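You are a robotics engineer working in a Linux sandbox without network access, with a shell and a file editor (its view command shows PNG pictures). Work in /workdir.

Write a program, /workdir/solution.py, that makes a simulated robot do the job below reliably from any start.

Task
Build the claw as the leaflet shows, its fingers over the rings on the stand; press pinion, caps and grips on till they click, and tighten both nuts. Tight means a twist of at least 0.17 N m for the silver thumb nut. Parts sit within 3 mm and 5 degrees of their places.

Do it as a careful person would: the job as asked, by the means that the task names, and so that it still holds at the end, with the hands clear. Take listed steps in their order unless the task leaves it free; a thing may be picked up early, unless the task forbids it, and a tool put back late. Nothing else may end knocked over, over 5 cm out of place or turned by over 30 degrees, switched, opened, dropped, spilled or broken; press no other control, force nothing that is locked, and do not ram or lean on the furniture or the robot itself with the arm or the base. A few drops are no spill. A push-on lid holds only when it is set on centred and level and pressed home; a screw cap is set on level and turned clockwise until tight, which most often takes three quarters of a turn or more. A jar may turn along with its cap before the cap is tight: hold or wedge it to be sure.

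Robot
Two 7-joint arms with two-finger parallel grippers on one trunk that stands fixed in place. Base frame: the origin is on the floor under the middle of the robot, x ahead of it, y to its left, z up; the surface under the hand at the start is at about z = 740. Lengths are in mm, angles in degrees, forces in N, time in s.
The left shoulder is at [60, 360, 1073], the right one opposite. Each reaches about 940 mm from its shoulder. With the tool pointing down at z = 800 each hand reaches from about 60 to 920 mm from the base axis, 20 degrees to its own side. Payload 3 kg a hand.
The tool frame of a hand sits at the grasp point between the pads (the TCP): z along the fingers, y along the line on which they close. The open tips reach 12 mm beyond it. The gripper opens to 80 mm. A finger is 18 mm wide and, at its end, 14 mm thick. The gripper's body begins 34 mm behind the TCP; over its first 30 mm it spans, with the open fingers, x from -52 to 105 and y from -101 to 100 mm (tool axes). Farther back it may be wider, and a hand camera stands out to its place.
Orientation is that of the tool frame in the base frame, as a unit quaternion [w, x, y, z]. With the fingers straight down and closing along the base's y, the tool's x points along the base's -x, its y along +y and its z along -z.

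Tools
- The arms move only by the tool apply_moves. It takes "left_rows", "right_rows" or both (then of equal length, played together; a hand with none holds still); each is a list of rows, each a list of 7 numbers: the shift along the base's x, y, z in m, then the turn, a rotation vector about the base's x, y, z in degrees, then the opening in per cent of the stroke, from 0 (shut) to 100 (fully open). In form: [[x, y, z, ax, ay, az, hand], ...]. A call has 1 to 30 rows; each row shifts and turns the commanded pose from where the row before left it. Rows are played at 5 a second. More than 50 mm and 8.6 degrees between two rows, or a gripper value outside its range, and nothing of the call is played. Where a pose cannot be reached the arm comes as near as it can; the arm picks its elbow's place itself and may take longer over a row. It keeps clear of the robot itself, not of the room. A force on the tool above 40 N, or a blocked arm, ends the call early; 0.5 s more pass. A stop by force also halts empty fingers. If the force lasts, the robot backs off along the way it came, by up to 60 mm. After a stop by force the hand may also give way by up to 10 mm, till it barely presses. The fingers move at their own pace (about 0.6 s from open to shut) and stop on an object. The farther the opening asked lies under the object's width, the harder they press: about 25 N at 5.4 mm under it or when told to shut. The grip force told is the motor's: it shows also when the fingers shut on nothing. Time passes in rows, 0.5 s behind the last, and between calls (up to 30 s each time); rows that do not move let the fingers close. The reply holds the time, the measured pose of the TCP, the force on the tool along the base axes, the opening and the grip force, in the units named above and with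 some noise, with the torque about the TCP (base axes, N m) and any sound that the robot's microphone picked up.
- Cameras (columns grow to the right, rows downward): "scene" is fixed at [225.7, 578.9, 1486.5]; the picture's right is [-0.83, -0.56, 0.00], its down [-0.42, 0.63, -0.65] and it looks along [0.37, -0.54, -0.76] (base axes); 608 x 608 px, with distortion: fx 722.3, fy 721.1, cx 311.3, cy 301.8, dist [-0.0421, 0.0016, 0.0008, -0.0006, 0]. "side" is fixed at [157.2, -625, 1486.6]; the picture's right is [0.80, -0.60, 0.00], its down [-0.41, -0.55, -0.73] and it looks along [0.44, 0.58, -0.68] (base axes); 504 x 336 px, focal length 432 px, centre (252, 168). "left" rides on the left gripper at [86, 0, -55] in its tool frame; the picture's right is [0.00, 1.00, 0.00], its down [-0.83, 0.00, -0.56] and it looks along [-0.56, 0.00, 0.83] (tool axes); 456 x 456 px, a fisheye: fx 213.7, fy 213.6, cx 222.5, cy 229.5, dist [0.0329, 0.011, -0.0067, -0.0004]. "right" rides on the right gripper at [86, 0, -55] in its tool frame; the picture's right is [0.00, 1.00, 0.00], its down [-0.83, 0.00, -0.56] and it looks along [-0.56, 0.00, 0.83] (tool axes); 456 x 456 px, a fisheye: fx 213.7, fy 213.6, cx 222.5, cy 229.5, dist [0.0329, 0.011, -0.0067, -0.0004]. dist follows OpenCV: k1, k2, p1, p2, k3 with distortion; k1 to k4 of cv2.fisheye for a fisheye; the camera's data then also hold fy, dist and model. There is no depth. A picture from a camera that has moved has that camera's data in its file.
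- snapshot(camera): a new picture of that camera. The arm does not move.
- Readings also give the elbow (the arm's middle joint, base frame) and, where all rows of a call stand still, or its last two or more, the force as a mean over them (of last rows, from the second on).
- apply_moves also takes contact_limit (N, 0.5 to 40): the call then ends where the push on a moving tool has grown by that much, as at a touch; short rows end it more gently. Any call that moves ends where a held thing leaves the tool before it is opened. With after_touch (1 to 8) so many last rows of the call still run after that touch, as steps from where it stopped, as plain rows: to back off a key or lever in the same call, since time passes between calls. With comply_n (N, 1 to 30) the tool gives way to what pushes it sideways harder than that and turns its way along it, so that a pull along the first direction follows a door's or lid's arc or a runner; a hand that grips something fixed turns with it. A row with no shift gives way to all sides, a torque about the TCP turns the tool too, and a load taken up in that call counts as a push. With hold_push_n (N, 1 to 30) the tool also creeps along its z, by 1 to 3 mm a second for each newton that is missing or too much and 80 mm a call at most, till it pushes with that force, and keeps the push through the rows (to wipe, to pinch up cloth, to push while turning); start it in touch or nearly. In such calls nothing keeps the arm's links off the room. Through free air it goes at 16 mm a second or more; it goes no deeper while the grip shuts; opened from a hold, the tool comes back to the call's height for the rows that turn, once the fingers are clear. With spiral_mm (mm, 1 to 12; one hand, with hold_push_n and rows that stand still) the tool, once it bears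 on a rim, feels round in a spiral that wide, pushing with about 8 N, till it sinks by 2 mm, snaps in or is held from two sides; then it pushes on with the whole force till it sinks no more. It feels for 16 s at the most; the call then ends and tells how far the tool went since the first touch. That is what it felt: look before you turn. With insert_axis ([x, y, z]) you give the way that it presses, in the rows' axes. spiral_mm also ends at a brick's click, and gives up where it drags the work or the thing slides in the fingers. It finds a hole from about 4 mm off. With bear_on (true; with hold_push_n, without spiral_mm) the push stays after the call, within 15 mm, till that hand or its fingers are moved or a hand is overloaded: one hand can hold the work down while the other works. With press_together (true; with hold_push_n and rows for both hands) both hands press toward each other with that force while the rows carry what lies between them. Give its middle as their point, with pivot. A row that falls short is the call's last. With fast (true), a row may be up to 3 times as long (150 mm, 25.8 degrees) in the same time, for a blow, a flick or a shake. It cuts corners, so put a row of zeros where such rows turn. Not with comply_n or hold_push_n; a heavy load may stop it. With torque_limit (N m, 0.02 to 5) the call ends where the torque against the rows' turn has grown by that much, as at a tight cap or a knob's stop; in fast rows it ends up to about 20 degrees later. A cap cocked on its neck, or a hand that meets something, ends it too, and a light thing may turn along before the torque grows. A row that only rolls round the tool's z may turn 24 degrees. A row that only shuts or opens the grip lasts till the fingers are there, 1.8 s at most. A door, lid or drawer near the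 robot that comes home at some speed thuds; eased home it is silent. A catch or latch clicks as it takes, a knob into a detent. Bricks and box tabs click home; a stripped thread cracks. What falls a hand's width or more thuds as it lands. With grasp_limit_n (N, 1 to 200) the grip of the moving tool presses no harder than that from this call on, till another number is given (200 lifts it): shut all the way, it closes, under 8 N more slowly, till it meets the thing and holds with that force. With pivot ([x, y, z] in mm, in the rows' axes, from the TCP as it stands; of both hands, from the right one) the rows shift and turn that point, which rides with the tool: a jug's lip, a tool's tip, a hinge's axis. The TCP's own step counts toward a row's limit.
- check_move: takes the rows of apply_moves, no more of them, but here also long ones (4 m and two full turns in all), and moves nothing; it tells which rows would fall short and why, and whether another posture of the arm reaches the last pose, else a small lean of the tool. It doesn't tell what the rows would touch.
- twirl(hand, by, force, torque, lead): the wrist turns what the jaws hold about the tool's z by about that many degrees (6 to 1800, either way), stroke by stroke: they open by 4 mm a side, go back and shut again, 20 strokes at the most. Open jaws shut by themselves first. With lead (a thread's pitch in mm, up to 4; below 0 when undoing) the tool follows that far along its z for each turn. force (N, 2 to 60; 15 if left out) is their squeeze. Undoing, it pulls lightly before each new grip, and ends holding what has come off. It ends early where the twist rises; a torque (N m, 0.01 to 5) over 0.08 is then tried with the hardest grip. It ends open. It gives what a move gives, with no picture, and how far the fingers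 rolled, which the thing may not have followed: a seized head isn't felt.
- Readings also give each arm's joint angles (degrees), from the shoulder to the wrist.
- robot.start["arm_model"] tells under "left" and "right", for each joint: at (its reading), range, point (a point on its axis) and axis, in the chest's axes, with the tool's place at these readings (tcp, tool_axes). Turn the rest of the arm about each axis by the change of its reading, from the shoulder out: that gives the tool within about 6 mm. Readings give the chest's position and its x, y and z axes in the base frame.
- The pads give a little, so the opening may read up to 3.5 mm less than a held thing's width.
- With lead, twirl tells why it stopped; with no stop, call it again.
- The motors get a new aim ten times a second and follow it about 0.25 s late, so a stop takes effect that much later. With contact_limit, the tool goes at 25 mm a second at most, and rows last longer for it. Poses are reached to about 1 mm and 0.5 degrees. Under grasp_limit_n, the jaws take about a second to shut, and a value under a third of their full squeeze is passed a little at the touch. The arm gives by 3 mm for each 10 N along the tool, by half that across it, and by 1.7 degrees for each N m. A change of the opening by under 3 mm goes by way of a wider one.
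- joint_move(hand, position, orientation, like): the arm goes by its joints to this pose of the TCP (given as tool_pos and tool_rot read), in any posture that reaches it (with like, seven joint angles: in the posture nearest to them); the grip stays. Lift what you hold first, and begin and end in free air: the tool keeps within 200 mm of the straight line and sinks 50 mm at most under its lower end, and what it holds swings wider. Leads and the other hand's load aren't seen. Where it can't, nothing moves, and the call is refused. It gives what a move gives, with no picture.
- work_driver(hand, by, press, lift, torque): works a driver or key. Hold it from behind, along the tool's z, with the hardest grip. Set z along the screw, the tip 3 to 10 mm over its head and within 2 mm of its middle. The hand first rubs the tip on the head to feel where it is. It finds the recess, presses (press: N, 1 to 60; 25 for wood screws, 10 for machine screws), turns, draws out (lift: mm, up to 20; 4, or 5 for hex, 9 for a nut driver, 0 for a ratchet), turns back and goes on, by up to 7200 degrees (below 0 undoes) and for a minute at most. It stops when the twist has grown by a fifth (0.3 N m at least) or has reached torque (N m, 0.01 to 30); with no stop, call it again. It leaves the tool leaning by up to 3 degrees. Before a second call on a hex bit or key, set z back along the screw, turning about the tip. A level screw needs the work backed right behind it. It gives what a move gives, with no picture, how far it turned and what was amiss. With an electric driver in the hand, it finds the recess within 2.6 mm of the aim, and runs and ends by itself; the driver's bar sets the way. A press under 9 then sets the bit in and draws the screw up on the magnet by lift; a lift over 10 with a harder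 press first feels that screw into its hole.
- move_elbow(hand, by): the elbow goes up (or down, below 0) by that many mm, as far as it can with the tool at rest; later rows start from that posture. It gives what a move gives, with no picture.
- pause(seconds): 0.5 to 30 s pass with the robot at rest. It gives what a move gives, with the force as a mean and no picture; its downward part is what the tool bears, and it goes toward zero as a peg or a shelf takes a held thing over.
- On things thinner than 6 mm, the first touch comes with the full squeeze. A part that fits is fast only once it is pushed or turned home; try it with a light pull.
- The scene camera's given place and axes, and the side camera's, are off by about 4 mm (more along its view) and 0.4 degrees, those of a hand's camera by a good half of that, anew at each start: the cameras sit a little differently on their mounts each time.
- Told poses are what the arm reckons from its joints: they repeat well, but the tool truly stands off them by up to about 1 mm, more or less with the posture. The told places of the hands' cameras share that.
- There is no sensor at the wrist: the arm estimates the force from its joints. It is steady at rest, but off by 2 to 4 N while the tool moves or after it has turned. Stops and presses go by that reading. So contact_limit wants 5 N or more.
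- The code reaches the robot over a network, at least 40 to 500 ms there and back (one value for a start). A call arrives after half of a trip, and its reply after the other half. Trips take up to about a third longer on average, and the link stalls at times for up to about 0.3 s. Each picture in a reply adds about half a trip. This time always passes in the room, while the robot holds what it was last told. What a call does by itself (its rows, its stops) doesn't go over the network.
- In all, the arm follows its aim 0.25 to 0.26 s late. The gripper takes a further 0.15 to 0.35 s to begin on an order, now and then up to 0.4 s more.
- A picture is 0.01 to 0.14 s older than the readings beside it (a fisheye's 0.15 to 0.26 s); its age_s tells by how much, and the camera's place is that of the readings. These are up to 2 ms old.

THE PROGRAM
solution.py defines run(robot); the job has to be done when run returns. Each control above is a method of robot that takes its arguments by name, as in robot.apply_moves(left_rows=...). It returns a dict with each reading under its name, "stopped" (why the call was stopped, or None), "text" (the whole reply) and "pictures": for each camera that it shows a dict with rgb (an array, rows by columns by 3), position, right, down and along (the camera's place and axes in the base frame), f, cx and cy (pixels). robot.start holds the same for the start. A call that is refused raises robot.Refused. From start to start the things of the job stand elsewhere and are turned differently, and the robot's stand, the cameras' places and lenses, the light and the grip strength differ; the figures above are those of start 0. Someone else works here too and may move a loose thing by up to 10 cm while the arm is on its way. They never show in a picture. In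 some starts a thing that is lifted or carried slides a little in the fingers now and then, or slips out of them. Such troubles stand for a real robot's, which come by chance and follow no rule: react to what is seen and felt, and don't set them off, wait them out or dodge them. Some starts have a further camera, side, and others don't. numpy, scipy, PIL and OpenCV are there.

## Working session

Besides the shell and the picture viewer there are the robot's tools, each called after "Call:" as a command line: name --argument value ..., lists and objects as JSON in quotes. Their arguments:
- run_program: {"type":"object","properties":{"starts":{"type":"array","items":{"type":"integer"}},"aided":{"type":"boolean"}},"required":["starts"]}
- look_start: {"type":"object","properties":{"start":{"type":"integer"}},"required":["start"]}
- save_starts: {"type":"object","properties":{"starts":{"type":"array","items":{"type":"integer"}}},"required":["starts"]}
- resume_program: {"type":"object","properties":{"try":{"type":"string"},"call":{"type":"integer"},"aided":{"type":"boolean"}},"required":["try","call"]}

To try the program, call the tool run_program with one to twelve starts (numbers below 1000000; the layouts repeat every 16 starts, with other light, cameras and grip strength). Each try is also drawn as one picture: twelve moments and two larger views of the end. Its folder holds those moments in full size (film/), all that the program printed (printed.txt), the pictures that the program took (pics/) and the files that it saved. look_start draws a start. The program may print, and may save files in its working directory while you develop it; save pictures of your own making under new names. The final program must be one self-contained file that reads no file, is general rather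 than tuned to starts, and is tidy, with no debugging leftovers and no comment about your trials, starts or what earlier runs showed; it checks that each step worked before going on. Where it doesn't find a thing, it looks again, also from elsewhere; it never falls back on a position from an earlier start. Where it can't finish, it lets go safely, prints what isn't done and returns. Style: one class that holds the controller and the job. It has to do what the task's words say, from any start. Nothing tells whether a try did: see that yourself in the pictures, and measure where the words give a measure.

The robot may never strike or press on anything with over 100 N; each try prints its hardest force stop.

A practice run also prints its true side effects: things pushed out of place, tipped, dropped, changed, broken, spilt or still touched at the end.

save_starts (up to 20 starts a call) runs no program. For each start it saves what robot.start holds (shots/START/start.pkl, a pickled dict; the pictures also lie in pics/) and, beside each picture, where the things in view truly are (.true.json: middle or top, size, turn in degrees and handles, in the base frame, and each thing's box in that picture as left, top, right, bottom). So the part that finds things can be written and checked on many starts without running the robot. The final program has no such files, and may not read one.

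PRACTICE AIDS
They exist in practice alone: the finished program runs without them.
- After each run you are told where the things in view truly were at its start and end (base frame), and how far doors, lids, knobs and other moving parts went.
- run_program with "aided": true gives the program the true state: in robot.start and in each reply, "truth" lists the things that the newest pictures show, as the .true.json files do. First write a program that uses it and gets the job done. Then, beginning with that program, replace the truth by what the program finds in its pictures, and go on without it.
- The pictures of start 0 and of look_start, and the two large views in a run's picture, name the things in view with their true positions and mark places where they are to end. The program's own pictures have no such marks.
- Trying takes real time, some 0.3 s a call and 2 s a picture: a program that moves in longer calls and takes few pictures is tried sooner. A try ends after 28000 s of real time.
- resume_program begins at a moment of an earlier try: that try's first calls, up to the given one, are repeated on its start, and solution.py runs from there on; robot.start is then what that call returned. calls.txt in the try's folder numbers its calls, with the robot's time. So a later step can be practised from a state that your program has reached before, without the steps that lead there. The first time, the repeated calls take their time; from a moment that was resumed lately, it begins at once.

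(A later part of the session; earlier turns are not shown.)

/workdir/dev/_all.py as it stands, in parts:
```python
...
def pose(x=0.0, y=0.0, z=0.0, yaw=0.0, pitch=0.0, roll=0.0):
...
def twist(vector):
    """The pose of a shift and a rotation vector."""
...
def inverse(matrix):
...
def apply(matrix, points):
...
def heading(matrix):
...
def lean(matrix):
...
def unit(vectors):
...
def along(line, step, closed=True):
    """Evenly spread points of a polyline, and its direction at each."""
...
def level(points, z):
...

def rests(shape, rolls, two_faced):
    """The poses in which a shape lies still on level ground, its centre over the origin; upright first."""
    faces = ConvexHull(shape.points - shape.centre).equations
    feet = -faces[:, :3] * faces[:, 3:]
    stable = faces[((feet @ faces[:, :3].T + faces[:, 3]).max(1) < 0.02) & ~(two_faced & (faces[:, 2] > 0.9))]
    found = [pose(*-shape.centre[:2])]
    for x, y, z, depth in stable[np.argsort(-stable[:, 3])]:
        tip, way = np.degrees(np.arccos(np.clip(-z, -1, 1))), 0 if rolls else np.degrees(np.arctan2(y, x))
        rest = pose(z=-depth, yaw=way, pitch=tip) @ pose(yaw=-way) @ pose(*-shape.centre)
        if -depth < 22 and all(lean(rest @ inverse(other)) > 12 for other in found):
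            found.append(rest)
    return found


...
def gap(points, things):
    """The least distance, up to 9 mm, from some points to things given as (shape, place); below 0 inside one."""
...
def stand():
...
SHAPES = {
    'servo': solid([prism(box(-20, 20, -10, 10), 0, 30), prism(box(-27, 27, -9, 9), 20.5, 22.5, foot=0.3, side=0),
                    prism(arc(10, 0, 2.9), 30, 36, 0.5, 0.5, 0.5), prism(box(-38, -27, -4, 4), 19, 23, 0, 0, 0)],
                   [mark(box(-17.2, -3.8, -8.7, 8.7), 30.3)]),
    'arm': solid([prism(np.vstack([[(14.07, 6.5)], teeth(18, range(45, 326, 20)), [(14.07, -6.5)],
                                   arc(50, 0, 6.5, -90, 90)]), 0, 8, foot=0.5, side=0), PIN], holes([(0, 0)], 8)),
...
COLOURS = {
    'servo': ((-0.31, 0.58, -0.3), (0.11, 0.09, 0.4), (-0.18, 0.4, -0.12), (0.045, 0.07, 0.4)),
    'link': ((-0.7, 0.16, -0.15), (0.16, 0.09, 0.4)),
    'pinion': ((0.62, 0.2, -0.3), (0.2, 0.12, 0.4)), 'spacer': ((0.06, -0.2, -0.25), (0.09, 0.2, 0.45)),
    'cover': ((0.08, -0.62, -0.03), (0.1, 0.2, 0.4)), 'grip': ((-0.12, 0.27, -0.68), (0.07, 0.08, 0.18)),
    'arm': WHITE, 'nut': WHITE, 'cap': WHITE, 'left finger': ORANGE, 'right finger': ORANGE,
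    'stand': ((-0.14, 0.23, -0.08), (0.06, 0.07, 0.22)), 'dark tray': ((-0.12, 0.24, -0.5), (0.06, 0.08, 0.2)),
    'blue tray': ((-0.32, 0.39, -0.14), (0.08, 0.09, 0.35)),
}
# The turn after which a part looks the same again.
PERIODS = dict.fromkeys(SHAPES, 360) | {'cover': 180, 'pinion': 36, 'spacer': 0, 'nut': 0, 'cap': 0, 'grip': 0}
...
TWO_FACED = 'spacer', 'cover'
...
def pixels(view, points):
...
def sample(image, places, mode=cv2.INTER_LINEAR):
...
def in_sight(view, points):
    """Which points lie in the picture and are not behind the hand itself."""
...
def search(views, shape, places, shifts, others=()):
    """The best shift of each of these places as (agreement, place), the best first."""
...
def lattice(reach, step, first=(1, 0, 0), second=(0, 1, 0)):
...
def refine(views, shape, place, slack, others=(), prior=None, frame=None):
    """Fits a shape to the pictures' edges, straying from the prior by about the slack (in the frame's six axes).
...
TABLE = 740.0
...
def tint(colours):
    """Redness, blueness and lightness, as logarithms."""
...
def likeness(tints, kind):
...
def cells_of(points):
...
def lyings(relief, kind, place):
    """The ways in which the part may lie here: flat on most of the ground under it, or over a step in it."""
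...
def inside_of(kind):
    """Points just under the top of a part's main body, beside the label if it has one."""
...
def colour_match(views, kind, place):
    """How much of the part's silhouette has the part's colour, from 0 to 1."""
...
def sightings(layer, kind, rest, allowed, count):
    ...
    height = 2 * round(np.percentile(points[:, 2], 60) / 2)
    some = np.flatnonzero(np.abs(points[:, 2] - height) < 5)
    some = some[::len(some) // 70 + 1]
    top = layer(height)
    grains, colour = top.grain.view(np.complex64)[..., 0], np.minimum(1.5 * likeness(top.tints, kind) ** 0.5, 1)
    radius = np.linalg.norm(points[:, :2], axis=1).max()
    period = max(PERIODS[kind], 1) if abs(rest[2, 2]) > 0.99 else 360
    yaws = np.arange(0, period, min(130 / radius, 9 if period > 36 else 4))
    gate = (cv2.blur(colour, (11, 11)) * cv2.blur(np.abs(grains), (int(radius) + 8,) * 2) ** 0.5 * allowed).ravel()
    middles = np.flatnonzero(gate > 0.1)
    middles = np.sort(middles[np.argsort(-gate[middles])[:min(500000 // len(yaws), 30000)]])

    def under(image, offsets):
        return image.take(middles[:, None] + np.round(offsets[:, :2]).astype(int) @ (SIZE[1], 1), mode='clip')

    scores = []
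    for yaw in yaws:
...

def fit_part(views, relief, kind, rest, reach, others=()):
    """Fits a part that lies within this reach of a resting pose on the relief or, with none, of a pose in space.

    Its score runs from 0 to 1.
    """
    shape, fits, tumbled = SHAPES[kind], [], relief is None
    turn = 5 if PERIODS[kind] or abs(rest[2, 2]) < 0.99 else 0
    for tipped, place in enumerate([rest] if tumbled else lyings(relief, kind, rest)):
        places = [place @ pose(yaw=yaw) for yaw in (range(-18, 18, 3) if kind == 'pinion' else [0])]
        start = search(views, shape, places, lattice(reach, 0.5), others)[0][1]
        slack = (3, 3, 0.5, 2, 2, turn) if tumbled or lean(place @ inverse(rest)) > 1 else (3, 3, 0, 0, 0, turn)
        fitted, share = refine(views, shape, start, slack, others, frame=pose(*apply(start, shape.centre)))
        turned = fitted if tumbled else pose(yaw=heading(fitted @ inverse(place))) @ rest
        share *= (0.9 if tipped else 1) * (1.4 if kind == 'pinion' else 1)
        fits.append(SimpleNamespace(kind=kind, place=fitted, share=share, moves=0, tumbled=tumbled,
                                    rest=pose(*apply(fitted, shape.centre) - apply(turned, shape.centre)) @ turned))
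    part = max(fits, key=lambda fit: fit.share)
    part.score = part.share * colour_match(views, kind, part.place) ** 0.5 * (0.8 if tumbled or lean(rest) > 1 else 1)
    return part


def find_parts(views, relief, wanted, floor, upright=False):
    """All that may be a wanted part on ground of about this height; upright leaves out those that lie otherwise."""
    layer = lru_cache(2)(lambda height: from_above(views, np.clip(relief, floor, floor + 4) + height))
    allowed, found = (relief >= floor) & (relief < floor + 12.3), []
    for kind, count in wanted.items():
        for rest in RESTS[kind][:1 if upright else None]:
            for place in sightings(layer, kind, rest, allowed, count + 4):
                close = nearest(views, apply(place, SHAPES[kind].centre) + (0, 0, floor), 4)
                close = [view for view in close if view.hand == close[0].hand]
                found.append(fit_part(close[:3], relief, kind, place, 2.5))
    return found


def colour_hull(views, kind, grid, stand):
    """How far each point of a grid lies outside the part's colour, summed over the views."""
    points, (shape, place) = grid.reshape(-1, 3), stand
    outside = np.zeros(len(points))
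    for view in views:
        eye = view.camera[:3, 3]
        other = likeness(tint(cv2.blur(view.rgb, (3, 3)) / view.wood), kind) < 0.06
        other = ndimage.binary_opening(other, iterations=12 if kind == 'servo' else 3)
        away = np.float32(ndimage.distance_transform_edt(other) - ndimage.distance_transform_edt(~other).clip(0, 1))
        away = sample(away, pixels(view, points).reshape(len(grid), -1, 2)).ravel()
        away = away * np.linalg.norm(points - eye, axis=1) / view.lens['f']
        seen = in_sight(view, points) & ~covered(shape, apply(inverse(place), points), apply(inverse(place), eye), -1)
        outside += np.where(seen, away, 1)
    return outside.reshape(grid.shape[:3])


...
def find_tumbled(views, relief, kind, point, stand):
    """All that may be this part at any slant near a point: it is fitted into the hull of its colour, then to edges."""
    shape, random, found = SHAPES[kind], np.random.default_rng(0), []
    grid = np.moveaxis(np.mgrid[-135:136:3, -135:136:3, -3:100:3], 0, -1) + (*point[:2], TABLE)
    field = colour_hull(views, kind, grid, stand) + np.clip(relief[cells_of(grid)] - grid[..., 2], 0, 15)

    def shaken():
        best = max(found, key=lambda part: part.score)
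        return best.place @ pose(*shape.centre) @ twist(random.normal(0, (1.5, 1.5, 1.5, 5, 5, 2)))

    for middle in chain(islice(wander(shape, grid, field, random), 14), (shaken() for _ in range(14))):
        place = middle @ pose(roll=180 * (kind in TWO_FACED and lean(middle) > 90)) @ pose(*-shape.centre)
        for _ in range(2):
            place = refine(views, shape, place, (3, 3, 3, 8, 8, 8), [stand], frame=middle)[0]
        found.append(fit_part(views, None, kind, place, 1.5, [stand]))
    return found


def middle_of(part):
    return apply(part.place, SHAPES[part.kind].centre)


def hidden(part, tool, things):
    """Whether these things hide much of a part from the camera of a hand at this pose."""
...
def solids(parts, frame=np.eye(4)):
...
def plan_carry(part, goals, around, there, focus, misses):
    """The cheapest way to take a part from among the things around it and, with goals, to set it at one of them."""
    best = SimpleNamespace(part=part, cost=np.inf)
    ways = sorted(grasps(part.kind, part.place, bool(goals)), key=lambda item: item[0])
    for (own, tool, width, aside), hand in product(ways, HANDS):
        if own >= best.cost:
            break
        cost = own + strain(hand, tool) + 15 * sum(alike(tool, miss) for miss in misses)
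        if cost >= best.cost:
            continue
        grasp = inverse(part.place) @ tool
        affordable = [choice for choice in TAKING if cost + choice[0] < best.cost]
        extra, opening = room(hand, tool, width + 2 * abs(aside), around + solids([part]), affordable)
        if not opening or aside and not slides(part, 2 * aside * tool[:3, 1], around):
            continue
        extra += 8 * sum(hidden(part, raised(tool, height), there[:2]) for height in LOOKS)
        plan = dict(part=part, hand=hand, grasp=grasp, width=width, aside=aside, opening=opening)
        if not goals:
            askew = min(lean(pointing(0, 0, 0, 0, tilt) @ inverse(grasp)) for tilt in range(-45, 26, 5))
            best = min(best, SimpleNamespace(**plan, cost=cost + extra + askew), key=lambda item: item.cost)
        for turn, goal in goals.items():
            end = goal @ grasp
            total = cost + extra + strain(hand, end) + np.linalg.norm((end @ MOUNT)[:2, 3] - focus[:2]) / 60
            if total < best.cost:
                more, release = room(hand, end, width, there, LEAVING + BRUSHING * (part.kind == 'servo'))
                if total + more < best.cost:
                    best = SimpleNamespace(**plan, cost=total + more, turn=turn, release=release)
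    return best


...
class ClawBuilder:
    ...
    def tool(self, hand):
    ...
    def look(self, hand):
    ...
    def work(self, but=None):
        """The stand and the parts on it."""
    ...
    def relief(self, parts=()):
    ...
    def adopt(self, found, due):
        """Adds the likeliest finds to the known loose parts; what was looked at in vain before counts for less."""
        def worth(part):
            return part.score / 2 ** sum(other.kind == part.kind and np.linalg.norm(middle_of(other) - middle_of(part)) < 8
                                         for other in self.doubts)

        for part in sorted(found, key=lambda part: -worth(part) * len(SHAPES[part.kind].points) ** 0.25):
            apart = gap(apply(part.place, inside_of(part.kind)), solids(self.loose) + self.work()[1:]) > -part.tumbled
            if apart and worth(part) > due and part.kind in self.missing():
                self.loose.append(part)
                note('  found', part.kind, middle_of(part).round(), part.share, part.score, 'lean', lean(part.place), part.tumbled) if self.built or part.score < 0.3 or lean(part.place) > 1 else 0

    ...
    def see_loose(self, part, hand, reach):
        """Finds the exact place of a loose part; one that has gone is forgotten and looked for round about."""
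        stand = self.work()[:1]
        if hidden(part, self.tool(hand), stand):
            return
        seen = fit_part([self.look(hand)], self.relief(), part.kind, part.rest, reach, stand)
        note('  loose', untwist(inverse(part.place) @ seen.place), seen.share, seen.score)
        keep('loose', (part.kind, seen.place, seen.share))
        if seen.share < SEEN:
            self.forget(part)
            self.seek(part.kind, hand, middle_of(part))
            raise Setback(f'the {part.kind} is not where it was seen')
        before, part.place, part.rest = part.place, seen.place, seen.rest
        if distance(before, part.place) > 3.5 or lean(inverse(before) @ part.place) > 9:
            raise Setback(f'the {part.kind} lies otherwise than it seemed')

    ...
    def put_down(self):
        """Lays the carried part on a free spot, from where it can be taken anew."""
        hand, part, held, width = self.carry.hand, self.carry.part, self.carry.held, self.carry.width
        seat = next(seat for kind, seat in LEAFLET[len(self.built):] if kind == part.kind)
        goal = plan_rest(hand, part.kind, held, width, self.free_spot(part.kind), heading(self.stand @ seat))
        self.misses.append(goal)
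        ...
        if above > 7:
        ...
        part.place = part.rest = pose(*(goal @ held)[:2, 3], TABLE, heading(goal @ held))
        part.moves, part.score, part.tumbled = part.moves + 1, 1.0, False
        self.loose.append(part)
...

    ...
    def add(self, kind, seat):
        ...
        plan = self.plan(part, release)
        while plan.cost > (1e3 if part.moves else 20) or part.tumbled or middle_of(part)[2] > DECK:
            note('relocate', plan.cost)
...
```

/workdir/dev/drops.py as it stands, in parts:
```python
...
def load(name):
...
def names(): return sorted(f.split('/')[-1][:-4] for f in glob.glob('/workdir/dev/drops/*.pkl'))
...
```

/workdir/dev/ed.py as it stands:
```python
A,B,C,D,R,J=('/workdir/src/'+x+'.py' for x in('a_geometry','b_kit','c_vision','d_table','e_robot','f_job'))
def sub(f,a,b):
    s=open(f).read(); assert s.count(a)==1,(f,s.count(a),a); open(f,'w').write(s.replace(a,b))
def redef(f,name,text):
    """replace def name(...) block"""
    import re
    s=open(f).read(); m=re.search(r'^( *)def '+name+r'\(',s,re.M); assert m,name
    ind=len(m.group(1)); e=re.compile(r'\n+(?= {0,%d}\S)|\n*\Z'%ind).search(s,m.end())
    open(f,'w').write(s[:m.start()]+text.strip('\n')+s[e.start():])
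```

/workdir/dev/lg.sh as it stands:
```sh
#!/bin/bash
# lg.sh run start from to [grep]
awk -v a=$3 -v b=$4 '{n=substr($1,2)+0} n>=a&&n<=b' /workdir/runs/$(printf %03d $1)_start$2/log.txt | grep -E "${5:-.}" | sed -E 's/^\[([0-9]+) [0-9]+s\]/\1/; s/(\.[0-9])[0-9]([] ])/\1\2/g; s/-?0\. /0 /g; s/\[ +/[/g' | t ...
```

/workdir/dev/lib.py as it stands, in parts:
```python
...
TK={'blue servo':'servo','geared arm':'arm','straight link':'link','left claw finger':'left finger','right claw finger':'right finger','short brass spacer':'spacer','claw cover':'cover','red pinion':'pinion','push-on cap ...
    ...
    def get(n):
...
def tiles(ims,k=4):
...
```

View /workdir/v/a.png

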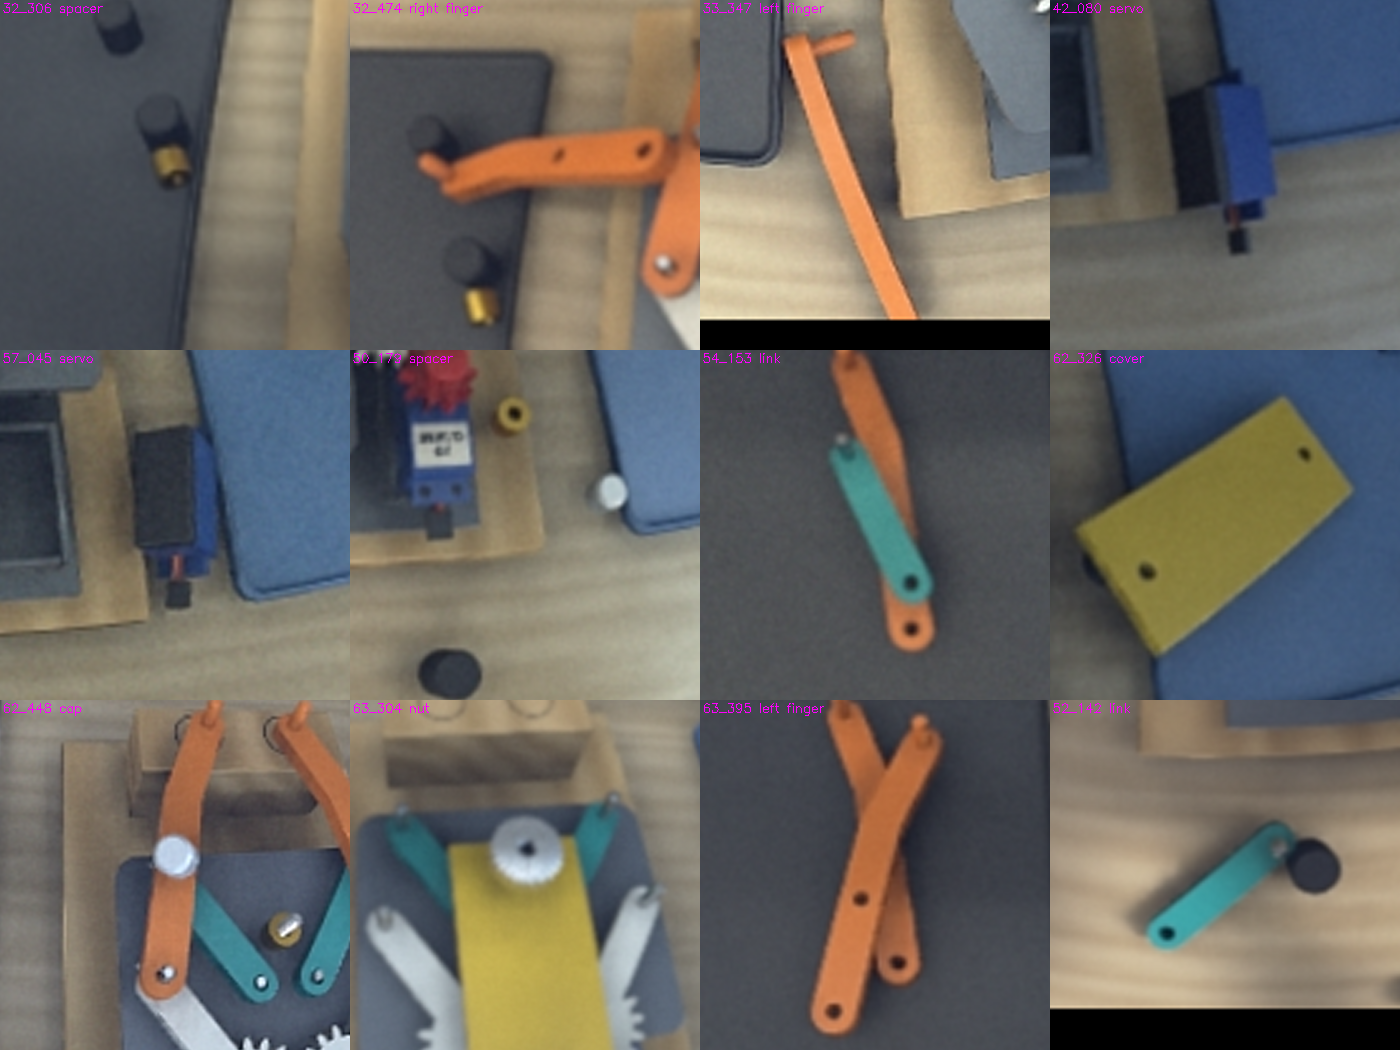

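```bash
cd /workdir && grep -H "STOPPED.*left the tool" runs/*/log.txt | cut -c1-110; grep -c "" runs/01[0235]_*/log.txt | wc -l; cd dev; ./lg.sh 16 50 30 50; ./lg.sh 16 62 511 640 | head -70
```

```text
runs/010_start8/log.txt:[44 105s] STOPPED stopped in row 1 (left hand): the held thing left the tool; the comm
runs/013_start31/log.txt:[42 95s] STOPPED stopped in row 11 (right hand): the held thing left the tool; the co
runs/015_start47/log.txt:[226 543s] STOPPED stopped in row 27 (right hand): the held thing left the tool; the 
48
36 mount right [0.5 -0.4 1.4 0.2 0.3 -0.1] offset [-0.9 0.2 0.0]
36 ===== 0 servo
36 relocate inf
36 pick servo right cost 35.6 at [894. -218. 740.] grasp [0 -25. 31.6] tool [-4. -20 169.] open 60.0 -20
39 loose [1.4 -1.8 0 0 0 0.1] 0.5 0.51
41 loose [-0.3 0.0 0 0 0 0.2] 0.5 0.5
44 shut [0.1 0.0 0.1 -0.1 0.3 -0.1] w 19.5
47 put down [425. -40 740.] lean 0.0 above 0.1
49 pick servo right cost 6.8 at [425. -40 740.] grasp [15.5 0 33. ] tool [0 0 -0.] open 10 2.4
511 stock {'cap': 1} (740.0,)
511 found cap [668. 134. 815.] 0.3 0.2 lean 50.6 False
511 ===== 10 cap
514 stand [-0.1 0.0 0.0] z 0.3 0.58
514 built left finger [0.4 -0.5 0 -0.7] 0.67
514 built right finger [-0.8 -0.3 0 -0.1] 0.7
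514 line up [('left finger', 0.7), ('right finger', 0.9)]
514 pick cap left cost 2.4 at [477. 111. 740.] grasp [0 0 14.5] tool [0 0 -36.] open 10 10
516 loose [1.3 -0.0 0 0 0 0 ] 0.7 0.7
518 loose [0.5 0.0 0 0 0 0 ] 0.6 0.67
520 shut [0.6 -0.2 -0.0 0.0 -0.2 -0.1] w 11.8
523 held [0.0 0.2 -0.2 0.0 -0.0 0 ] 0.6 w 11.8
523 stand [0.1 -0.3 0.0] z 0.2 0.52
523 built left finger [0.2 -0.4 0 -0.6] 0.69
525 over2 [1.0 0.0 12.2 -0.1 -0.2 0.2]
526 entry [1.7 0.0 12.3 -0.1 -0.7 0.1] above 8.32
528 held [0 0.2 -0.2 0.0 -0.0 0 ] 0.6 w 11.8
528 stand [0.3 -0.2 0.0] z 0.0 0.48
528 built left finger [-0.6 0.8 0 0.6] 0.68
530 over2 [0.1 0.8 12.4 0.1 -0.1 -0.3]
531 entry [0.3 0.7 12.5 0.0 -0.0 -0.2] above 8.55
533 held [-0.0 0.1 -0.2 0.0 -0.0 0 ] 0.6 w 11.8
533 stand [-0.4 -0.2 -0.0] z 0.1 0.5
533 built left finger [-0.3 1.1 0 0.5] 0.69
535 over2 [2.0 -0.2 12.3 0.1 -0.2 -0.0]
536 entry [1.9 -0.4 12.4 0.2 -0.4 -0.0] above 8.42
538 held [0 0.2 -0.1 0.0 -0.0 0 ] 0.6 w 11.8
538 stand [-0.0 -0.0 0.0] z 0.1 0.52
538 built left finger [-0.4 0.9 0 0.6] 0.69
540 over2 [1.3 1.0 12.3 -0.0 -0.1 -0.2]
541 entry [1.6 1.0 12.3 0.1 -0.3 -0.2] above 8.35
543 held [0.0 0.2 -0.1 0.0 -0.0 0 ] 0.6 w 11.8
543 stand [0 0.1 0.0] z 0.0 0.51
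543 built left finger [-0.2 0.9 0 0.5] 0.71
545 over2 [0.4 -0.1 12.3 0.2 -0.5 0.2]
546 entry [0.8 -0.1 12.4 0.3 -0.8 0.2] above 8.49
548 held [0.0 0.2 -0.2 0.0 -0.0 0 ] 0.6 w 11.8
548 stand [-0.1 0.2 -0.1] z 0.1 0.49
548 built left finger [-0.0 0.6 0 0.7] 0.68
550 over2 [-0.5 1.3 12.2 0.0 -0.2 -0.2]
551 entry [-0.0 1.2 12.3 0.1 -0.3 -0.2] above 8.31
553 held [0.0 0.2 -0.2 0.0 -0.0 0 ] 0.6 w 11.8
553 stand [0.0 -0.2 0.0] z 0.1 0.52
553 built left finger [0.1 0.4 0 0.6] 0.7
555 over2 [2.2 -0.5 12.2 0.2 -0.5 0.1]
556 entry [2.4 -0.7 12.2 0.3 -0.5 0.1] above 8.21
557 SETBACK the cap does not go onto its place
560 put down [440 -45. 740.] lean 0.0 above 0.6
563 ===== 10 cap
565 stand [0.1 0.2 -0.0] z 0.4 0.57
565 built left finger [-0.0 0.0 0 0.4] 0.66
565 built right finger [-0.9 -0.2 0 -0.1] 0.71
565 line up [('left finger', 0.1), ('right finger', 1.0)]
565 pick cap right cost 11.8 at [825. -62. 740.] grasp [0 0 16.4] tool [3. -15. 12.] open 10 10
568 loose [1.6 -0.9 0 0 0 0 ] 0.3 0.38
570 loose [0.8 0.8 0 0 0 0 ] 0.3 0.32
572 shut [0.1 0.0 -0.4 0.0 -0.0 0.0] w 12.0
575 held [-0.2 -0.0 -0.7 -0.0 0 0.0] 0.2 w 12.0
575 stand [0.1 0.5 0.3 ] z 0.2 0.56
575 built left finger [-0.1 -0.2 0 0.5 ] 0.69
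577 over2 [0.0 -0.3 11.4 -0.1 -0.3 -0.1]
578 entry [0.7 -0.4 10.7 -0.2 -0.5 -0.0] above 6.74
580 held [-0.3 -0.0 -1.1 -0.0 -0.0 0.0] 0.3 w 12.0
580 stand [0.0 0.0 0.0] z 0.2 0.59
580 built left finger [-0.3 -0.4 0 0.5] 0.67
582 over2 [-0.9 -0.3 11.3 -0.0 0.1 -0.0]
583 entry [-0.4 -0.3 11.1 -0.0 -0.1 0.0] above 7.19
585 held [-0.4 0.0 -1.3 -0.0 -0.0 0 ] 0.3 w 12.0
585 stand [-0.1 -0.1 -0.0] z 0.3 0.58
585 built left finger [-0.2 -0.3 0 0.4] 0.67
```

```bash
cd /workdir/dev && ./lg.sh 16 50 243 250;  ./lg.sh 16 50 399 405; ./lg.sh 16 62 335 347; ./lg.sh 16 54 421 440; ./lg.sh 16 54 502 525;  ./lg.sh 16 52 569 630 | grep -v "stand\|built"; ./lg.sh 16 63 473 535 | grep -v "stand\|built"; ./lg.sh 16 32 412 425;  ./lg.sh 16 44 338 368 | grep -v "stand\|built"
```

```text
243 stock {'spacer': 1} (740.0,)
243 found spacer [599. -26. 758.] 0.4 0.2 lean 0.0 False
243 ===== 7 spacer
246 stand [0.0 -0.3 -0.3 ] z 0.3 0.54
246 built arm [0.0 -0.1 0 0.0] 0.83
246 built arm [0.0 0.0 0 0.1] 0.83
246 built link [0.1 -0.1 0 0.0] 0.65
246 built link [-0.0 -0.0 0 0.1 ] 0.64
246 line up [('arm', 0.0), ('arm', 0.1), ('link', 0.0), ('link', 0.0)]
246 pick spacer left cost 1.8 at [599. -26. 753.] grasp [0 0 16.7] tool [0 0 -108.] open 10 10
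248 loose [-0.2 -0.1 0.2 0 0 0 ] 0.6 0.58
250 loose [2.6 -2.3 0 0 0 0 ] 0.2 0.05
399 stock {'spacer': 1} (740.0,)
399 found spacer [563. -28. 758.] 0.3 0.3 lean 0.0 False
399 pick spacer left cost 1.6 at [563. -28. 753.] grasp [0 0 16.7] tool [0 0 -96.] open 10 10
402 loose [-0.1 -0.0 0 0 0 0 ] 0.7 0.64
404 loose [1.4 -3.4 0 0 0 0 ] 0.1 0.0
335 stock {'cover': 1} (740.0,)
335 found cover [625. -54. 754.] 0.7 0.7 lean 9.3 False
335 ===== 8 cover
335 relocate inf
335 pick cover left cost 1.8 at [625. -54. 752.] grasp [1.1 0 8.7] tool [4. 2. -63.] open 10 -46
338 loose [-1.9 0.8 -3.7 -0.0 4.1 0.5] 0.5 0.5
338 SETBACK the cover lies otherwise than it seemed
339 ===== 8 cover
339 relocate inf
339 pick cover right cost 6.2 at [625. -55. 748.] grasp [0.8 0 11. ] tool [-4. -2. 117.] open 6 -46
343 loose [2.3 -0.9 3.9 0.7 -5.0 -0.4] 0.7 0.78
343 SETBACK the cover lies otherwise than it seemed
344 ===== 8 cover
344 relocate inf
344 pick cover left cost 2.3 at [625. -53. 752.] grasp [1.2 0.1 8.7] tool [4. 2. -63.] open 10 -46
347 loose [-2.4 0.5 -3.5 -1.4 4.8 0.4] 0.4 0.49
347 SETBACK the cover lies otherwise than it seemed
421 stock {'nut': 1} (740.0,)
421 found nut [518. -59. 745.] 0.6 0.5 lean 180.0 False
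421 ===== 8 nut
421 relocate inf
421 pick nut right cost 125.0 at [518. -59. 753.] grasp [0 0 -3.] tool [23. -10 66.] open 10 -24
423 loose [-0.7 0.9 0 0 0 0 ] 0.4 0.3
425 loose [0.0 0.9 0 0 0 0 ] 0.3 0.24
427 shut [-0.3 0.4 -0.0 -0.2 0.1 -0.0] w 23.0
431 put down [453. -17. 755.] lean 107.5 above -0.42
436 stand [-0.3 0.5 -0.3] z 0.3 0.57
436 built arm [0.3 -0.0 0 -0.0] 0.79
436 built arm [0.0 0.3 0 0.3] 0.83
436 built link [-0.0 0.0 0 0.2] 0.47
436 line up [('arm', 0.0), ('arm', 0.3), ('link', 0.3)]
436 pick nut right cost 1.4 at [453. -17. 740.] grasp [0 0 16.5] tool [0 0 83.] open 10 10
440 loose [-3.3 5.8 0 0 0 0 ] 0.2 0.15
502 stock {'nut': 1} (740.0,)
502 found nut [588. -41. 803.] 0.3 0.2 lean 124.6 True
502 SETBACK the nut is not where it was seen
502 ===== 8 nut
502 pick nut right cost 1.4 at [515. -165. 740.] grasp [0 0 16.5] tool [0 0 72.] open 10 10
505 loose [-0.0 0.2 0 0 0 0 ] 0.4 0.38
507 loose [0.0 0.5 0 0 0 0 ] 0.5 0.54
509 shut [-0.0 -0.2 0.3 -0.2 0.2 -0.0] w 22.7
512 held [0.0 0.0 -0.1 0.0 0.0 0 ] 0.5 w 22.7
512 stand [0.1 -0.2 -0.0] z 0.2 0.55
514 over2 [0.4 0.0 3.2 -0.2 0.0 0.1]
515 entry [-0.3 -0.0 0.5 -0.2 0.0 0.1] above 0.59
516 down [-0.1 0.3 -0.9 -0.2 0.0 0.1] False
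520 stand [-0.1 -0.0 0.2] z -0.3 0.6
520 built nut [-0.2 -0.0 4.1 0 ] 0.62
520 ===== 9 nut
520 relocate inf
520 pick nut left cost 70.4 at [581. -41. 808.] grasp [6.9 -2.3 3.7] tool [0 30 -180.] open 10 -24
523 loose [-32.0 6.5 20.3 2.2 -0.7 -1.6] 0.1 0.0
569 stock {'right finger': 1} (740.0,)
569 found right finger [643. 37. 744.] 0.7 0.7 lean 0.0 False
569 ===== 11 right finger
569 relocate inf
569 pick right finger right cost 35.3 at [590 32. 740.] grasp [99. 26.9 27.9] tool [-14. -14. 136.] open 10 -6
571 loose [0.7 -0.1 0 0 0 -0.0] 0.6 0.61
573 loose [-0.4 0.0 0 0 0 -0.0] 0.5 0.44
575 shut [-0.3 0.2 1.3 0.1 -0.1 -0.0] w 4.2
578 put down [355. -12. 740.] lean 0.0 above 0.1
586 line up [('arm', 1.8), ('arm', 0.9), ('link', 1.1), ('link', 0.6)]
591 straighten arm -2.0 0 right [-0.4 0.5 -0.1 -0.2 0.0 -0.0] 4.0
599 line up [('arm', 0.8), ('arm', 0.9), ('link', 0.9), ('link', 0.8)]
599 pick right finger right cost 2.8 at [355. -12. 740.] grasp [50 9.4 13.3] tool [0 0 17.] open 10 10
601 loose [-4.7 -8.1 0 0 0 2.3] 0.2 0.25
607 stock {'right finger': 1} (740.0,)
626 stock {'right finger': 1} (740.0,)
626 found right finger [407. 1. 744.] 0.7 0.7 lean 0.0 False
626 SETBACK the right finger is not where it was seen
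626 ===== 11 right finger
473 ===== 10 right finger
473 relocate inf
473 pick right finger left cost 24.1 at [682. 209. 744.] grasp [99. 26.9 22. ] tool [0 0 12.] open 10 -6
475 loose [0.7 -0.2 0 0 0 -0.0] 0.5 0.52
477 loose [-0.1 0.0 0 0 0 0.1] 0.5 0.5
479 shut [1.3 0.1 0.5 0.3 0.0 0.0] w 5.2
482 put down [339. -129. 740.] lean 0.0 above -0.4
486 line up [('arm', 1.0), ('arm', 1.4), ('link', 0.0), ('link', 0.2)]
486 pick right finger right cost 2.8 at [339. -129. 740.] grasp [50 9.4 13.3] tool [0 0 14.] open 10 10
489 loose [0.2 -1.6 0 0 0 0.6] 0.4 0.48
491 loose [0.5 0.2 0 0 0 -0.0] 0.4 0.46
493 SETBACK the jaws met something beside the right finger
494 ===== 10 right finger
497 line up [('arm', 0.9), ('arm', 1.3), ('link', 0.0), ('link', 0.1)]
497 pick right finger right cost 5.0 at [340 -131. 740.] grasp [42. 7.9 13.3] tool [0 0 14.] open 10 10
500 loose [-0.9 2.7 0 0 0 0.5 ] 0.4 0.48
502 loose [-0.1 0.2 0 0 0 0.0] 0.4 0.41
504 SETBACK the jaws met something beside the right finger
505 ===== 10 right finger
508 line up [('arm', 0.8), ('arm', 1.3), ('link', 0.0), ('link', 0.1)]
508 pick right finger right cost 11.7 at [339. -128. 740.] grasp [58. 11. 13.3] tool [0 0 15.] open 6 10
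511 loose [-0.4 4.1 0 0 0 -0.4 ] 0.4 0.4
511 SETBACK the right finger lies otherwise than it seemed
512 ===== 10 right finger
531 stock {'right finger': 1} (740.0,)
531 found right finger [370 -117. 754.] 0.7 0.5 lean 177.2 False
531 relocate inf
531 pick right finger right cost 126.8 at [317. -113. 758.] grasp [50.2 9.1 -4.2] tool [1. 30 178.] open 10 -14
534 loose [1.4 0.5 2.0 -2.3 0.0 -0.1] 0.4 0.29
412 SETBACK GIVEUP spacer
413 ===== 7 left finger
415 stand [0.0 0.0 0.0] z 0.1 0.6
415 built arm [0.3 -0.2 0 -0.4] 0.84
415 built arm [0.4 -0.1 0 -0.1] 0.84
415 built link [-0.0 -0.1 0 0.1] 0.68
415 built link [0 0.1 0 -0.2] 0.66
415 line up [('arm', 0.4), ('arm', 0.2), ('link', 0.5), ('link', 0.0)]
415 pick left finger left cost 2.8 at [707. 262. 744.] grasp [50 -9.5 13.3] tool [0 0 -89.] open 10 10
419 loose [-1.3 0.8 3.7 3.4 0.4 -0.1] 0.7 0.72
419 SETBACK the left finger lies otherwise than it seemed
420 ===== 7 left finger
423 stand [-0.3 -0.0 0.0] z 0.0 0.61
423 built arm [0.4 -0.3 0 -0.4] 0.83
423 built arm [0.5 -0.0 0 -0.1] 0.84
423 built link [0.0 -0.2 0 0.0] 0.7
423 built link [0.0 0.1 0 -0.1] 0.68
423 line up [('arm', 0.4), ('arm', 0.2), ('link', 0.5), ('link', 0.1)]
423 pick left finger left cost 4.2 at [707. 264. 748.] grasp [49.9 -8.9 14.2] tool [0 0 -89.] open 10 10
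338 put down [374. -26. 741.] lean 2.4 above -0.06
342 line up [('left finger', 1.4), ('arm', 1.7), ('link', 1.0)]
348 straighten arm -1.9 0 left [-0.1 -0.2 0.3 -0.2 0.0 -0.2] 4.2
353 line up [('left finger', 1.2), ('arm', 0.5), ('link', 1.3)]
358 straighten link -0.9 0.5 right [-0.2 -0.5 0.0 0.1 0.0 -0.3 ] 4.2
363 line up [('left finger', 1.2), ('arm', 0.5), ('link', 0.8)]
363 pick right finger right cost 2.9 at [374. -26. 740.] grasp [50 9.5 13.3] tool [0 0 15.] open 10 10
365 loose [-3.7 2.5 0 0 0 -1.6] 0.7 0.73
365 SETBACK the right finger lies otherwise than it seemed
366 ===== 9 right finger
368 line up [('left finger', 1.3), ('arm', 0.4), ('link', 0.9)]
368 pick right finger right cost 2.9 at [370 -23. 740.] grasp [50 9.4 13.3] tool [0 0 13.] open 10 10
```

```bash
cd /workdir/dev && cat > /tmp/e.py <<'E'
from ed import *
redef(D,'fit_part','''
def fit_part(views, kind, rest, places, reach, others=()):
    """Fits a part within this reach of the best of some places, which may be tipped off its resting pose."""
    shape, fits = SHAPES[kind], []
    turn = 5 if PERIODS[kind] or abs(rest[2, 2]) < 0.99 else 0
    for place in places:
        tipped = lean(place @ inverse(rest)) > 1
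        turns = [place @ pose(yaw=yaw) for yaw in (range(-18, 18, 3) if kind == 'pinion' else [0])]
        start = search(views, shape, turns, lattice(reach, 0.5), others)[0][1]
        slack = (3, 3, 0.5, 2, 2, turn) if tipped else (3, 3, 0, 0, 0, turn)
        fitted, share = refine(views, shape, start, slack, others, frame=pose(*apply(start, shape.centre)))
        turned = pose(yaw=heading(fitted @ inverse(place))) @ rest
        share *= (0.9 if tipped else 1) * (1.4 if kind == 'pinion' else 1)
        fits.append(SimpleNamespace(kind=kind, place=fitted, share=share, moves=0,
                                    rest=pose(*apply(fitted, shape.centre) - apply(turned, shape.centre)) @ turned))
    part = max(fits, key=lambda fit: fit.share)
    part.score = part.share * colour_match(views, kind, part.place) ** 0.5 * (1 if lean(rest) < 0.01 else 0.8)
    return part
''')
sub(D,"found.append(fit_part(close[:3], relief, kind, place, 2.5))","found.append(fit_part(close[:3], kind, place, lyings(relief, kind, place), 2.5))")
sub(D,"fit_part(views, None, kind, place, 1.5, [stand])","fit_part(views, kind, place, [place], 1.5, [stand])")
sub(D,"cv2.blur(np.abs(grains), (int(radius) + 8,) * 2) ** 0.5","np.abs(cv2.blur(np.abs(grains), (int(radius) + 8,) * 2)) ** 0.5")
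sub(J," > -part.tumbled"," > -1")
sub(J,", part.tumbled) if self.built",") if self.built")
sub(J," or part.tumbled or middle_of"," or middle_of")
sub(J,"part.moves, part.score, part.tumbled = part.moves + 1, 1.0, False","part.moves, part.score = part.moves + 1, 1.0")
sub(J,"""        stand = self.work()[:1]
        if hidden(part, self.tool(hand), stand):
            return
        seen = fit_part([self.look(hand)], self.relief(), part.kind, part.rest, reach, stand)
""","""        if hidden(part, self.tool(hand), self.work()):
            return
        places = lyings(self.relief(), part.kind, part.rest) + [part.place]
        seen = fit_part([self.look(hand)], part.kind, part.rest, places, reach, self.work())
""")
sub(R,"there[:2]","there")
sub(B,"""    'blue tray': ((-0.32, 0.39, -0.14), (0.08, 0.09, 0.35)),
""","""    'blue tray': ((-0.32, 0.39, -0.14), (0.08, 0.09, 0.35)), 'wood': ((0.01, -0.02, 0), (0.06, 0.1, 0.3)),
""")
sub(D,"""        other = likeness(tint(cv2.blur(view.rgb, (3, 3)) / view.wood), kind) < 0.06
        other = ndimage.binary_opening(other, iterations=12 if kind == 'servo' else 3)
        away = np.float32(ndimage.distance_transform_edt(other) - ndimage.distance_transform_edt(~other).clip(0, 1))
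""","""        own = patches(view, kind)
        away = np.float32(ndimage.distance_transform_edt(~own) - own)
""")
sub(D,"""def colour_hull(""",'''def patches(view, kind):
    """The pixels that look more like this part than like any ground; the servo has a black foot and a white label."""
    tints = tint(cv2.blur(view.rgb, (3, 3)) / view.wood)
    ground = np.max([likeness(tints, other) for other in ('wood', 'stand', 'dark tray', 'blue tray')], 0)
    own = ndimage.binary_opening(likeness(tints, kind) > np.maximum(ground, 0.003))
    if kind == 'servo':
        own |= (likeness(tints, 'grip') + likeness(tints, 'cap') > 0.1) & (ndimage.distance_transform_edt(~own) < 28)
    return ndimage.binary_closing(own, iterations=3)


def colour_hull(''')
E
PYTHONPATH=. python /tmp/e.py; cat > t20.py <<'E'
from drops import *
from t12 import d as dd
def err(p,truth):
    P=SHAPES[p.kind].points; c=apply(p.place,(P.min(0)+P.max(0))/2+(np.array([-5.5,0,0]) if p.kind=='servo' else 0))
    T=[t for t in truth if TK.get(t['name'])==p.kind]
    if not T: return '?'
    t=min(T,key=lambda t:np.linalg.norm(t['centre']-c)); return f"{np.linalg.norm(t['centre']-c):.0f}mm L{lean(p.place):.0f}/{t.get('tilt',0)}"
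if __name__=='__main__':
  N=names(); N=N[int(sys.argv[1])::2] if sys.argv[1] in '01' else sys.argv[1:]
  for name in N:
    b,d=load(name); t=time.time(); tr=sum([v.truth for v in d.views],[])
    T=find_tumbled(d.views,b.relief(b.loose),d.kind,d.point,b.work()[0]); t=time.time()-t
    T=[p for p in T if gap(apply(p.place, inside_of(p.kind)), solids(b.loose) + b.work()[1:]) > -1] or T
    p=max(T,key=lambda p:p.score)
    print(name,d.kind,f'{t:.0f}s',f'{p.share:.2f}/{p.score:.2f}',err(p,tr),flush=True)
    pickle.dump(p,open(f'/tmp/tum_{name}.pkl','wb'))
E
export OMP_NUM_THREADS=1 OPENBLAS_NUM_THREADS=1; (python t20.py 0 >/tmp/a.txt & python t20.py 1 > /tmp/b.txt; wait); sort /tmp/a.txt /tmp/b.txt | sed 's/^16_//' | sort -k2,2 | paste - - 
```

```text
Still running in the background as job /tmp/bash_jobs.1000/e23c9b54ae40 (pid 25930).
```

```bash
cat /tmp/bash_jobs.1000/e23c9b54ae40/std*
```

```text
32_063 arm 33s 0.75/0.41 230mm L127/28	32_111 arm 43s 0.36/0.29 15mm L108/34
33_078 arm 42s 0.34/0.26 15mm L94/0	42_339 arm 37s 0.38/0.30 14mm L116/0
54_101 arm 44s 0.33/0.27 25mm L83/0	62_073 arm 35s 0.70/0.55 1mm L1/0
62_115 arm 27s 0.30/0.24 13mm L147/14	44_392 cap 28s 0.46/0.36 158mm L82/90
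50_646 cap 26s 0.23/0.18 126mm L121/0	62_448 cap 22s 0.33/0.22 201mm L43/28
62_729 cap 27s 0.20/0.16 108mm L119/0	44_190 cover 34s 0.83/0.66 1mm L1/0
62_326 cover 28s 0.79/0.63 1mm L10/10	63_227 cover 27s 0.83/0.67 1mm L4/4
32_432 left finger 39s 0.80/0.64 2mm L13/0	33_347 left finger 34s 0.68/0.48 10mm L94/90
44_269 left finger 41s 0.85/0.67 1mm L1/0	52_292 left finger 32s 0.30/0.24 6mm L77/0
62_384 left finger 33s 0.60/0.47 1mm L0/0	63_395 left finger 33s 0.75/0.59 1mm L2/0
32_197 link 32s 0.85/0.66 16mm L179/0	32_242 link 33s 0.73/0.58 18mm L159/0
52_142 link 25s 0.37/0.29 25mm L78/0	54_153 link 32s 0.77/0.61 15mm L178/0
33_256 nut 32s 0.65/0.52 158mm L125/0	33_293 nut 27s 0.72/0.58 295mm L123/0
54_411 nut 23s 0.51/0.39 6mm L64/180	63_264 nut 26s 0.75/0.59 190mm L8/0
63_304 nut 26s 0.60/0.48 220mm L130/0	33_116 pinion 53s 0.51/0.39 1mm L1/0
32_474 right finger 39s 0.41/0.33 29mm L131/32	44_317 right finger 29s 0.76/0.60 0mm L2/0
50_573 right finger 43s 0.79/0.62 1mm L0/0	52_559 right finger 37s 0.73/0.57 2mm L8/0
42_080 servo 37s 0.27/0.21 23mm L96/113	54_044 servo 35s 0.40/0.31 10mm L128/0
57_045 servo 39s 0.58/0.40 11mm L140/138	32_306 spacer 23s 0.22/0.18 50mm L101/0
33_187 spacer 26s 0.29/0.23 260mm L87/0	50_179 spacer 24s 0.29/0.23 45mm L90/0
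62_255 spacer 22s 0.36/0.29 209mm L88/0	63_173 spacer 25s 0.12/0.04 131mm L21/0
```

```bash
cd /workdir/dev && cat > /tmp/e.py <<'E'
from ed import *
s=open(D).read(); i=s.index('def patches('); j=s.index('def middle_of(')
open(D,'w').write(s[:i]+'''def patches(view, kind, known):
    """A picture that is 1 within the part's colour, -1 outside it, and 0 on known parts of the same colour."""
    tints = tint(cv2.blur(view.rgb, (3, 3)) / view.wood)
    ground = np.max([likeness(tints, other) for other in ('wood', 'stand', 'dark tray', 'blue tray')], 0)
    own = ndimage.binary_opening(likeness(tints, kind) > np.maximum(ground, 0.003))
    if kind == 'servo':
        foot_or_label = likeness(tints, 'grip') + likeness(tints, 'cap') > 0.1
        own |= foot_or_label & (ndimage.distance_transform_edt(~own) < 28)
    free = np.ones(own.shape, np.uint8)
    for shape, place in solids([part for part in known if COLOURS[part.kind] == COLOURS[kind]]):
        for body, share in product(shape.prisms, (0, 0.5, 1)):
            rim = apply(place, level(body.outline, body.low + share * (body.high - body.low)))
            cv2.fillPoly(free, [np.int32(pixels(view, rim) + 0.5)], 0)
    return cv2.GaussianBlur(np.float32(np.where(own, free, -1.0)), (0, 0), 1.5)


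def wander(views, images, relief, shape, middles, random):
    """Poses of a shape's middle, the best first, that have wandered at random till the shape covers the patches."""
    points, normals = surface(shape, 90)

    def cover(middles, turns):
        world, facing = middles[:, None] + (points - shape.centre) @ turns.transpose(0, 2, 1), normals @ turns.transpose(0, 2, 1)
        total = -np.clip(relief[cells_of(world)] - world[..., 2] - 1, 0, 8) / 4
        for view, image in zip(views, images):
            toward = facing @ unit(view.camera[:3, 3] - middles)[..., None]
            total += np.maximum(toward[..., 0], 0) * sample(image, pixels(view, world))
        return total.mean(1)

    turns = Rotation.from_quat(random.normal(size=(len(middles), 4))).as_matrix()
    scores = cover(middles, turns)
    radii = np.sqrt(points.var(0).sum() - points.var(0))
    for step, count in np.geomspace((10, len(middles)), (0.7, 150), 300):
        shifts, spins = step * random.normal(size=(2, len(scores), 3)) * random.random((2, len(scores), 1))
        moved, turned = middles + shifts, turns @ Rotation.from_rotvec(spins / radii).as_matrix()
        tried = cover(moved, turned)
        better = tried > scores
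        middles[better], turns[better], scores[better] = moved[better], turned[better], tried[better]
        middles, turns, scores = (item[np.argsort(-scores)[:int(count)]] for item in (middles, turns, scores))
    while True:
        best = scores.argmax()
        yield np.vstack([np.c_[turns[best], middles[best]], (0, 0, 0, 1)])
        scores[(np.linalg.norm(middles - middles[best], axis=1) < 6) & ((turns * turns[best]).sum((1, 2)) > 2.8)] -= 9


def find_tumbled(views, relief, kind, point, known):
    """All that may be this part at any slant near a point: it is laid over patches of its colour, then onto edges."""
    shape, random, found = SHAPES[kind], np.random.default_rng(0), []
    images = [patches(view, kind, known) for view in views]
    spots = random.uniform((-135, -135, 2), (135, 135, 85), (400, 400, 3)) + (*point[:2], TABLE)
    coloured = sum(sample(image, pixels(view, spots)) * in_sight(view, spots) for view, image in zip(views, images))
    spots = spots[(coloured > 0.5 * len(views)) & (spots[..., 2] > relief[cells_of(spots)])]
    if not len(spots):
        return []

    def fit(middle):
        place = middle @ pose(roll=180 * (kind in TWO_FACED and lean(middle) > 90)) @ pose(*-shape.centre)
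        for _ in range(2):
            place = refine(views, shape, place, (2, 2, 2, 8, 8, 8), frame=middle)[0]
        part = fit_part(views, kind, place, [place], 1.5)
        part.score *= (1 - lean(place) / 2000) * (apply(place, shape.points)[:, 2].min() > TABLE - 3)
        found.append(part)

    for middle in islice(wander(views, images, relief, shape, random.choice(spots, 2000), random), 10):
        fit(middle)
    for flip in [pose(roll=180), pose(pitch=180), pose(yaw=180), pose(roll=180)] + [pose()] * 12:
        best = max(found, key=lambda part: part.score)
        fit(best.place @ pose(*shape.centre) @ flip @ twist(random.normal(0, (1, 1, 1, 4, 4, 2))))
    return found


'''+s[j:])
sub(A,"def rests(",'''def surface(shape, count):
    """About so many points spread over the faces of a shape, and the normal at each."""
    rows = []
    for body in shape.prisms:
        flat = np.argwhere(body.depth[::4, ::4] > 0) * 4 * shape.cell + body.corner
        rows += [np.c_[level(flat, z), level(0 * flat, up)] for z, up in ((body.high, 1), (body.low, -1))]
        rim, direction = along(body.outline, 4 * shape.cell)
        rows += [np.c_[level(rim, z), level(direction[:, ::-1] * (1, -1), 0)]
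                 for z in np.arange(body.low + 0.5, body.high, 4 * shape.cell)]
    rows = np.vstack(rows)
    chosen, apart = [], np.full(len(rows), np.inf)
    for _ in range(count):
        chosen.append(rows[apart.argmax()])
        apart = np.minimum(apart, np.linalg.norm((rows - chosen[-1]) * (1, 1, 1, 3, 3, 3), axis=1))
    return np.hsplit(np.array(chosen), 2)


def rests(''')
E
PYTHONPATH=. python /tmp/e.py; sed -i 's/d.point,b.work()\[0\])/d.point,b.loose+[SimpleNamespace(kind=p.kind,place=b.stand@p.place) for p in b.built])/; s/    p=max(T,key/    if not T: print(name,d.kind,"none"); continue\n    p=max(T,key/' t20.py
cat > two.sh <<'E'
#!/bin/bash
export OMP_NUM_THREADS=1 OPENBLAS_NUM_THREADS=1; cd /workdir/dev; (python $1 0 >/tmp/a.txt & sleep 1; python $1 1 > /tmp/b.txt; wait); sort /tmp/a.txt /tmp/b.txt
E
chmod +x two.sh; ./two.sh t20.py | sed 's/^16_//' | sort -k2,2 | paste - - 
```

```text
32_063 arm 36s 0.37/0.27 205mm L137/28	32_111 arm 33s 0.17/0.13 190mm L97/0
33_078 arm 30s 0.70/0.55 1mm L0/0	42_339 arm 30s 0.52/0.41 272mm L27/0
54_101 arm 22s 0.10/0.08 173mm L94/0	62_073 arm 21s 0.70/0.55 1mm L1/0
62_115 arm 20s 0.31/0.23 12mm L112/14	44_392 cap 19s 0.37/0.29 174mm L47/90
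50_646 cap 18s 0.25/0.19 151mm L58/0	62_448 cap 24s 0.19/0.14 182mm L110/28
62_729 cap 25s 0.45/0.34 127mm L52/0	44_190 cover 25s 0.79/0.63 1mm L1/0
62_326 cover 19s 0.79/0.63 1mm L10/10	63_227 cover 25s 0.83/0.67 1mm L4/4
32_432 left finger 28s 0.80/0.64 2mm L13/0	33_347 left finger 32s 0.71/0.54 17mm L87/90
44_269 left finger 25s 0.85/0.67 1mm L1/0	52_292 left finger 23s 0.63/0.49 1mm L1/0
62_384 left finger 29s 0.61/0.48 1mm L0/0	63_395 left finger 31s 0.75/0.59 1mm L3/0
32_197 link 29s 0.44/0.33 7mm L47/0	32_242 link 30s 0.70/0.55 3mm L21/0
52_142 link 18s 0.38/0.27 10mm L104/0	54_153 link 25s 0.76/0.60 1mm L2/0
33_256 nut 29s 0.16/0.12 172mm L83/0	33_293 nut 28s 0.27/0.21 345mm L86/0
54_411 nut 17s 0.51/0.00 4mm L31/180	63_264 nut 25s 0.76/0.59 190mm L5/0
63_304 nut 24s 0.29/0.21 218mm L130/0	33_116 pinion 36s 0.26/0.19 2mm L130/0
32_474 right finger 34s 0.76/0.60 1mm L32/32	44_317 right finger 31s 0.75/0.60 0mm L2/0
50_573 right finger 23s 0.79/0.62 1mm L0/0	52_559 right finger 23s 0.78/0.61 2mm L1/0
42_080 servo 35s 0.11/0.01 267mm L101/113	54_044 servo 23s 0.42/0.19 203mm L120/0
57_045 servo 20s 0.20/0.11 68mm L19/138	32_306 spacer 24s 0.13/0.10 68mm L25/0
33_187 spacer 27s 0.34/0.26 273mm L55/0	50_179 spacer 22s 0.43/0.34 69mm L38/0
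62_255 spacer 16s 0.20/0.16 213mm L3/0	63_173 spacer 24s 0.30/0.19 138mm L64/0
```

```bash
cd /workdir/dev && cat > t21.py <<'E'
from drops import *
ims=[]
for name in sys.argv[1:]:
    b,d=load('16_'+name); v=d.views[2]
    im=patches(v,d.kind,b.loose+[SimpleNamespace(kind=p.kind,place=b.stand@p.place) for p in b.built])
    ims+=[cv2.resize(x[::-1,::-1],(380,380)) for x in (v.rgb.astype(np.uint8),np.dstack([np.uint8(127+127*im)]*3))]
tiles(ims,4)
E
python t21.py 32_111 62_115 42_080 57_045 50_179 54_411
```

```text
(no output)
```

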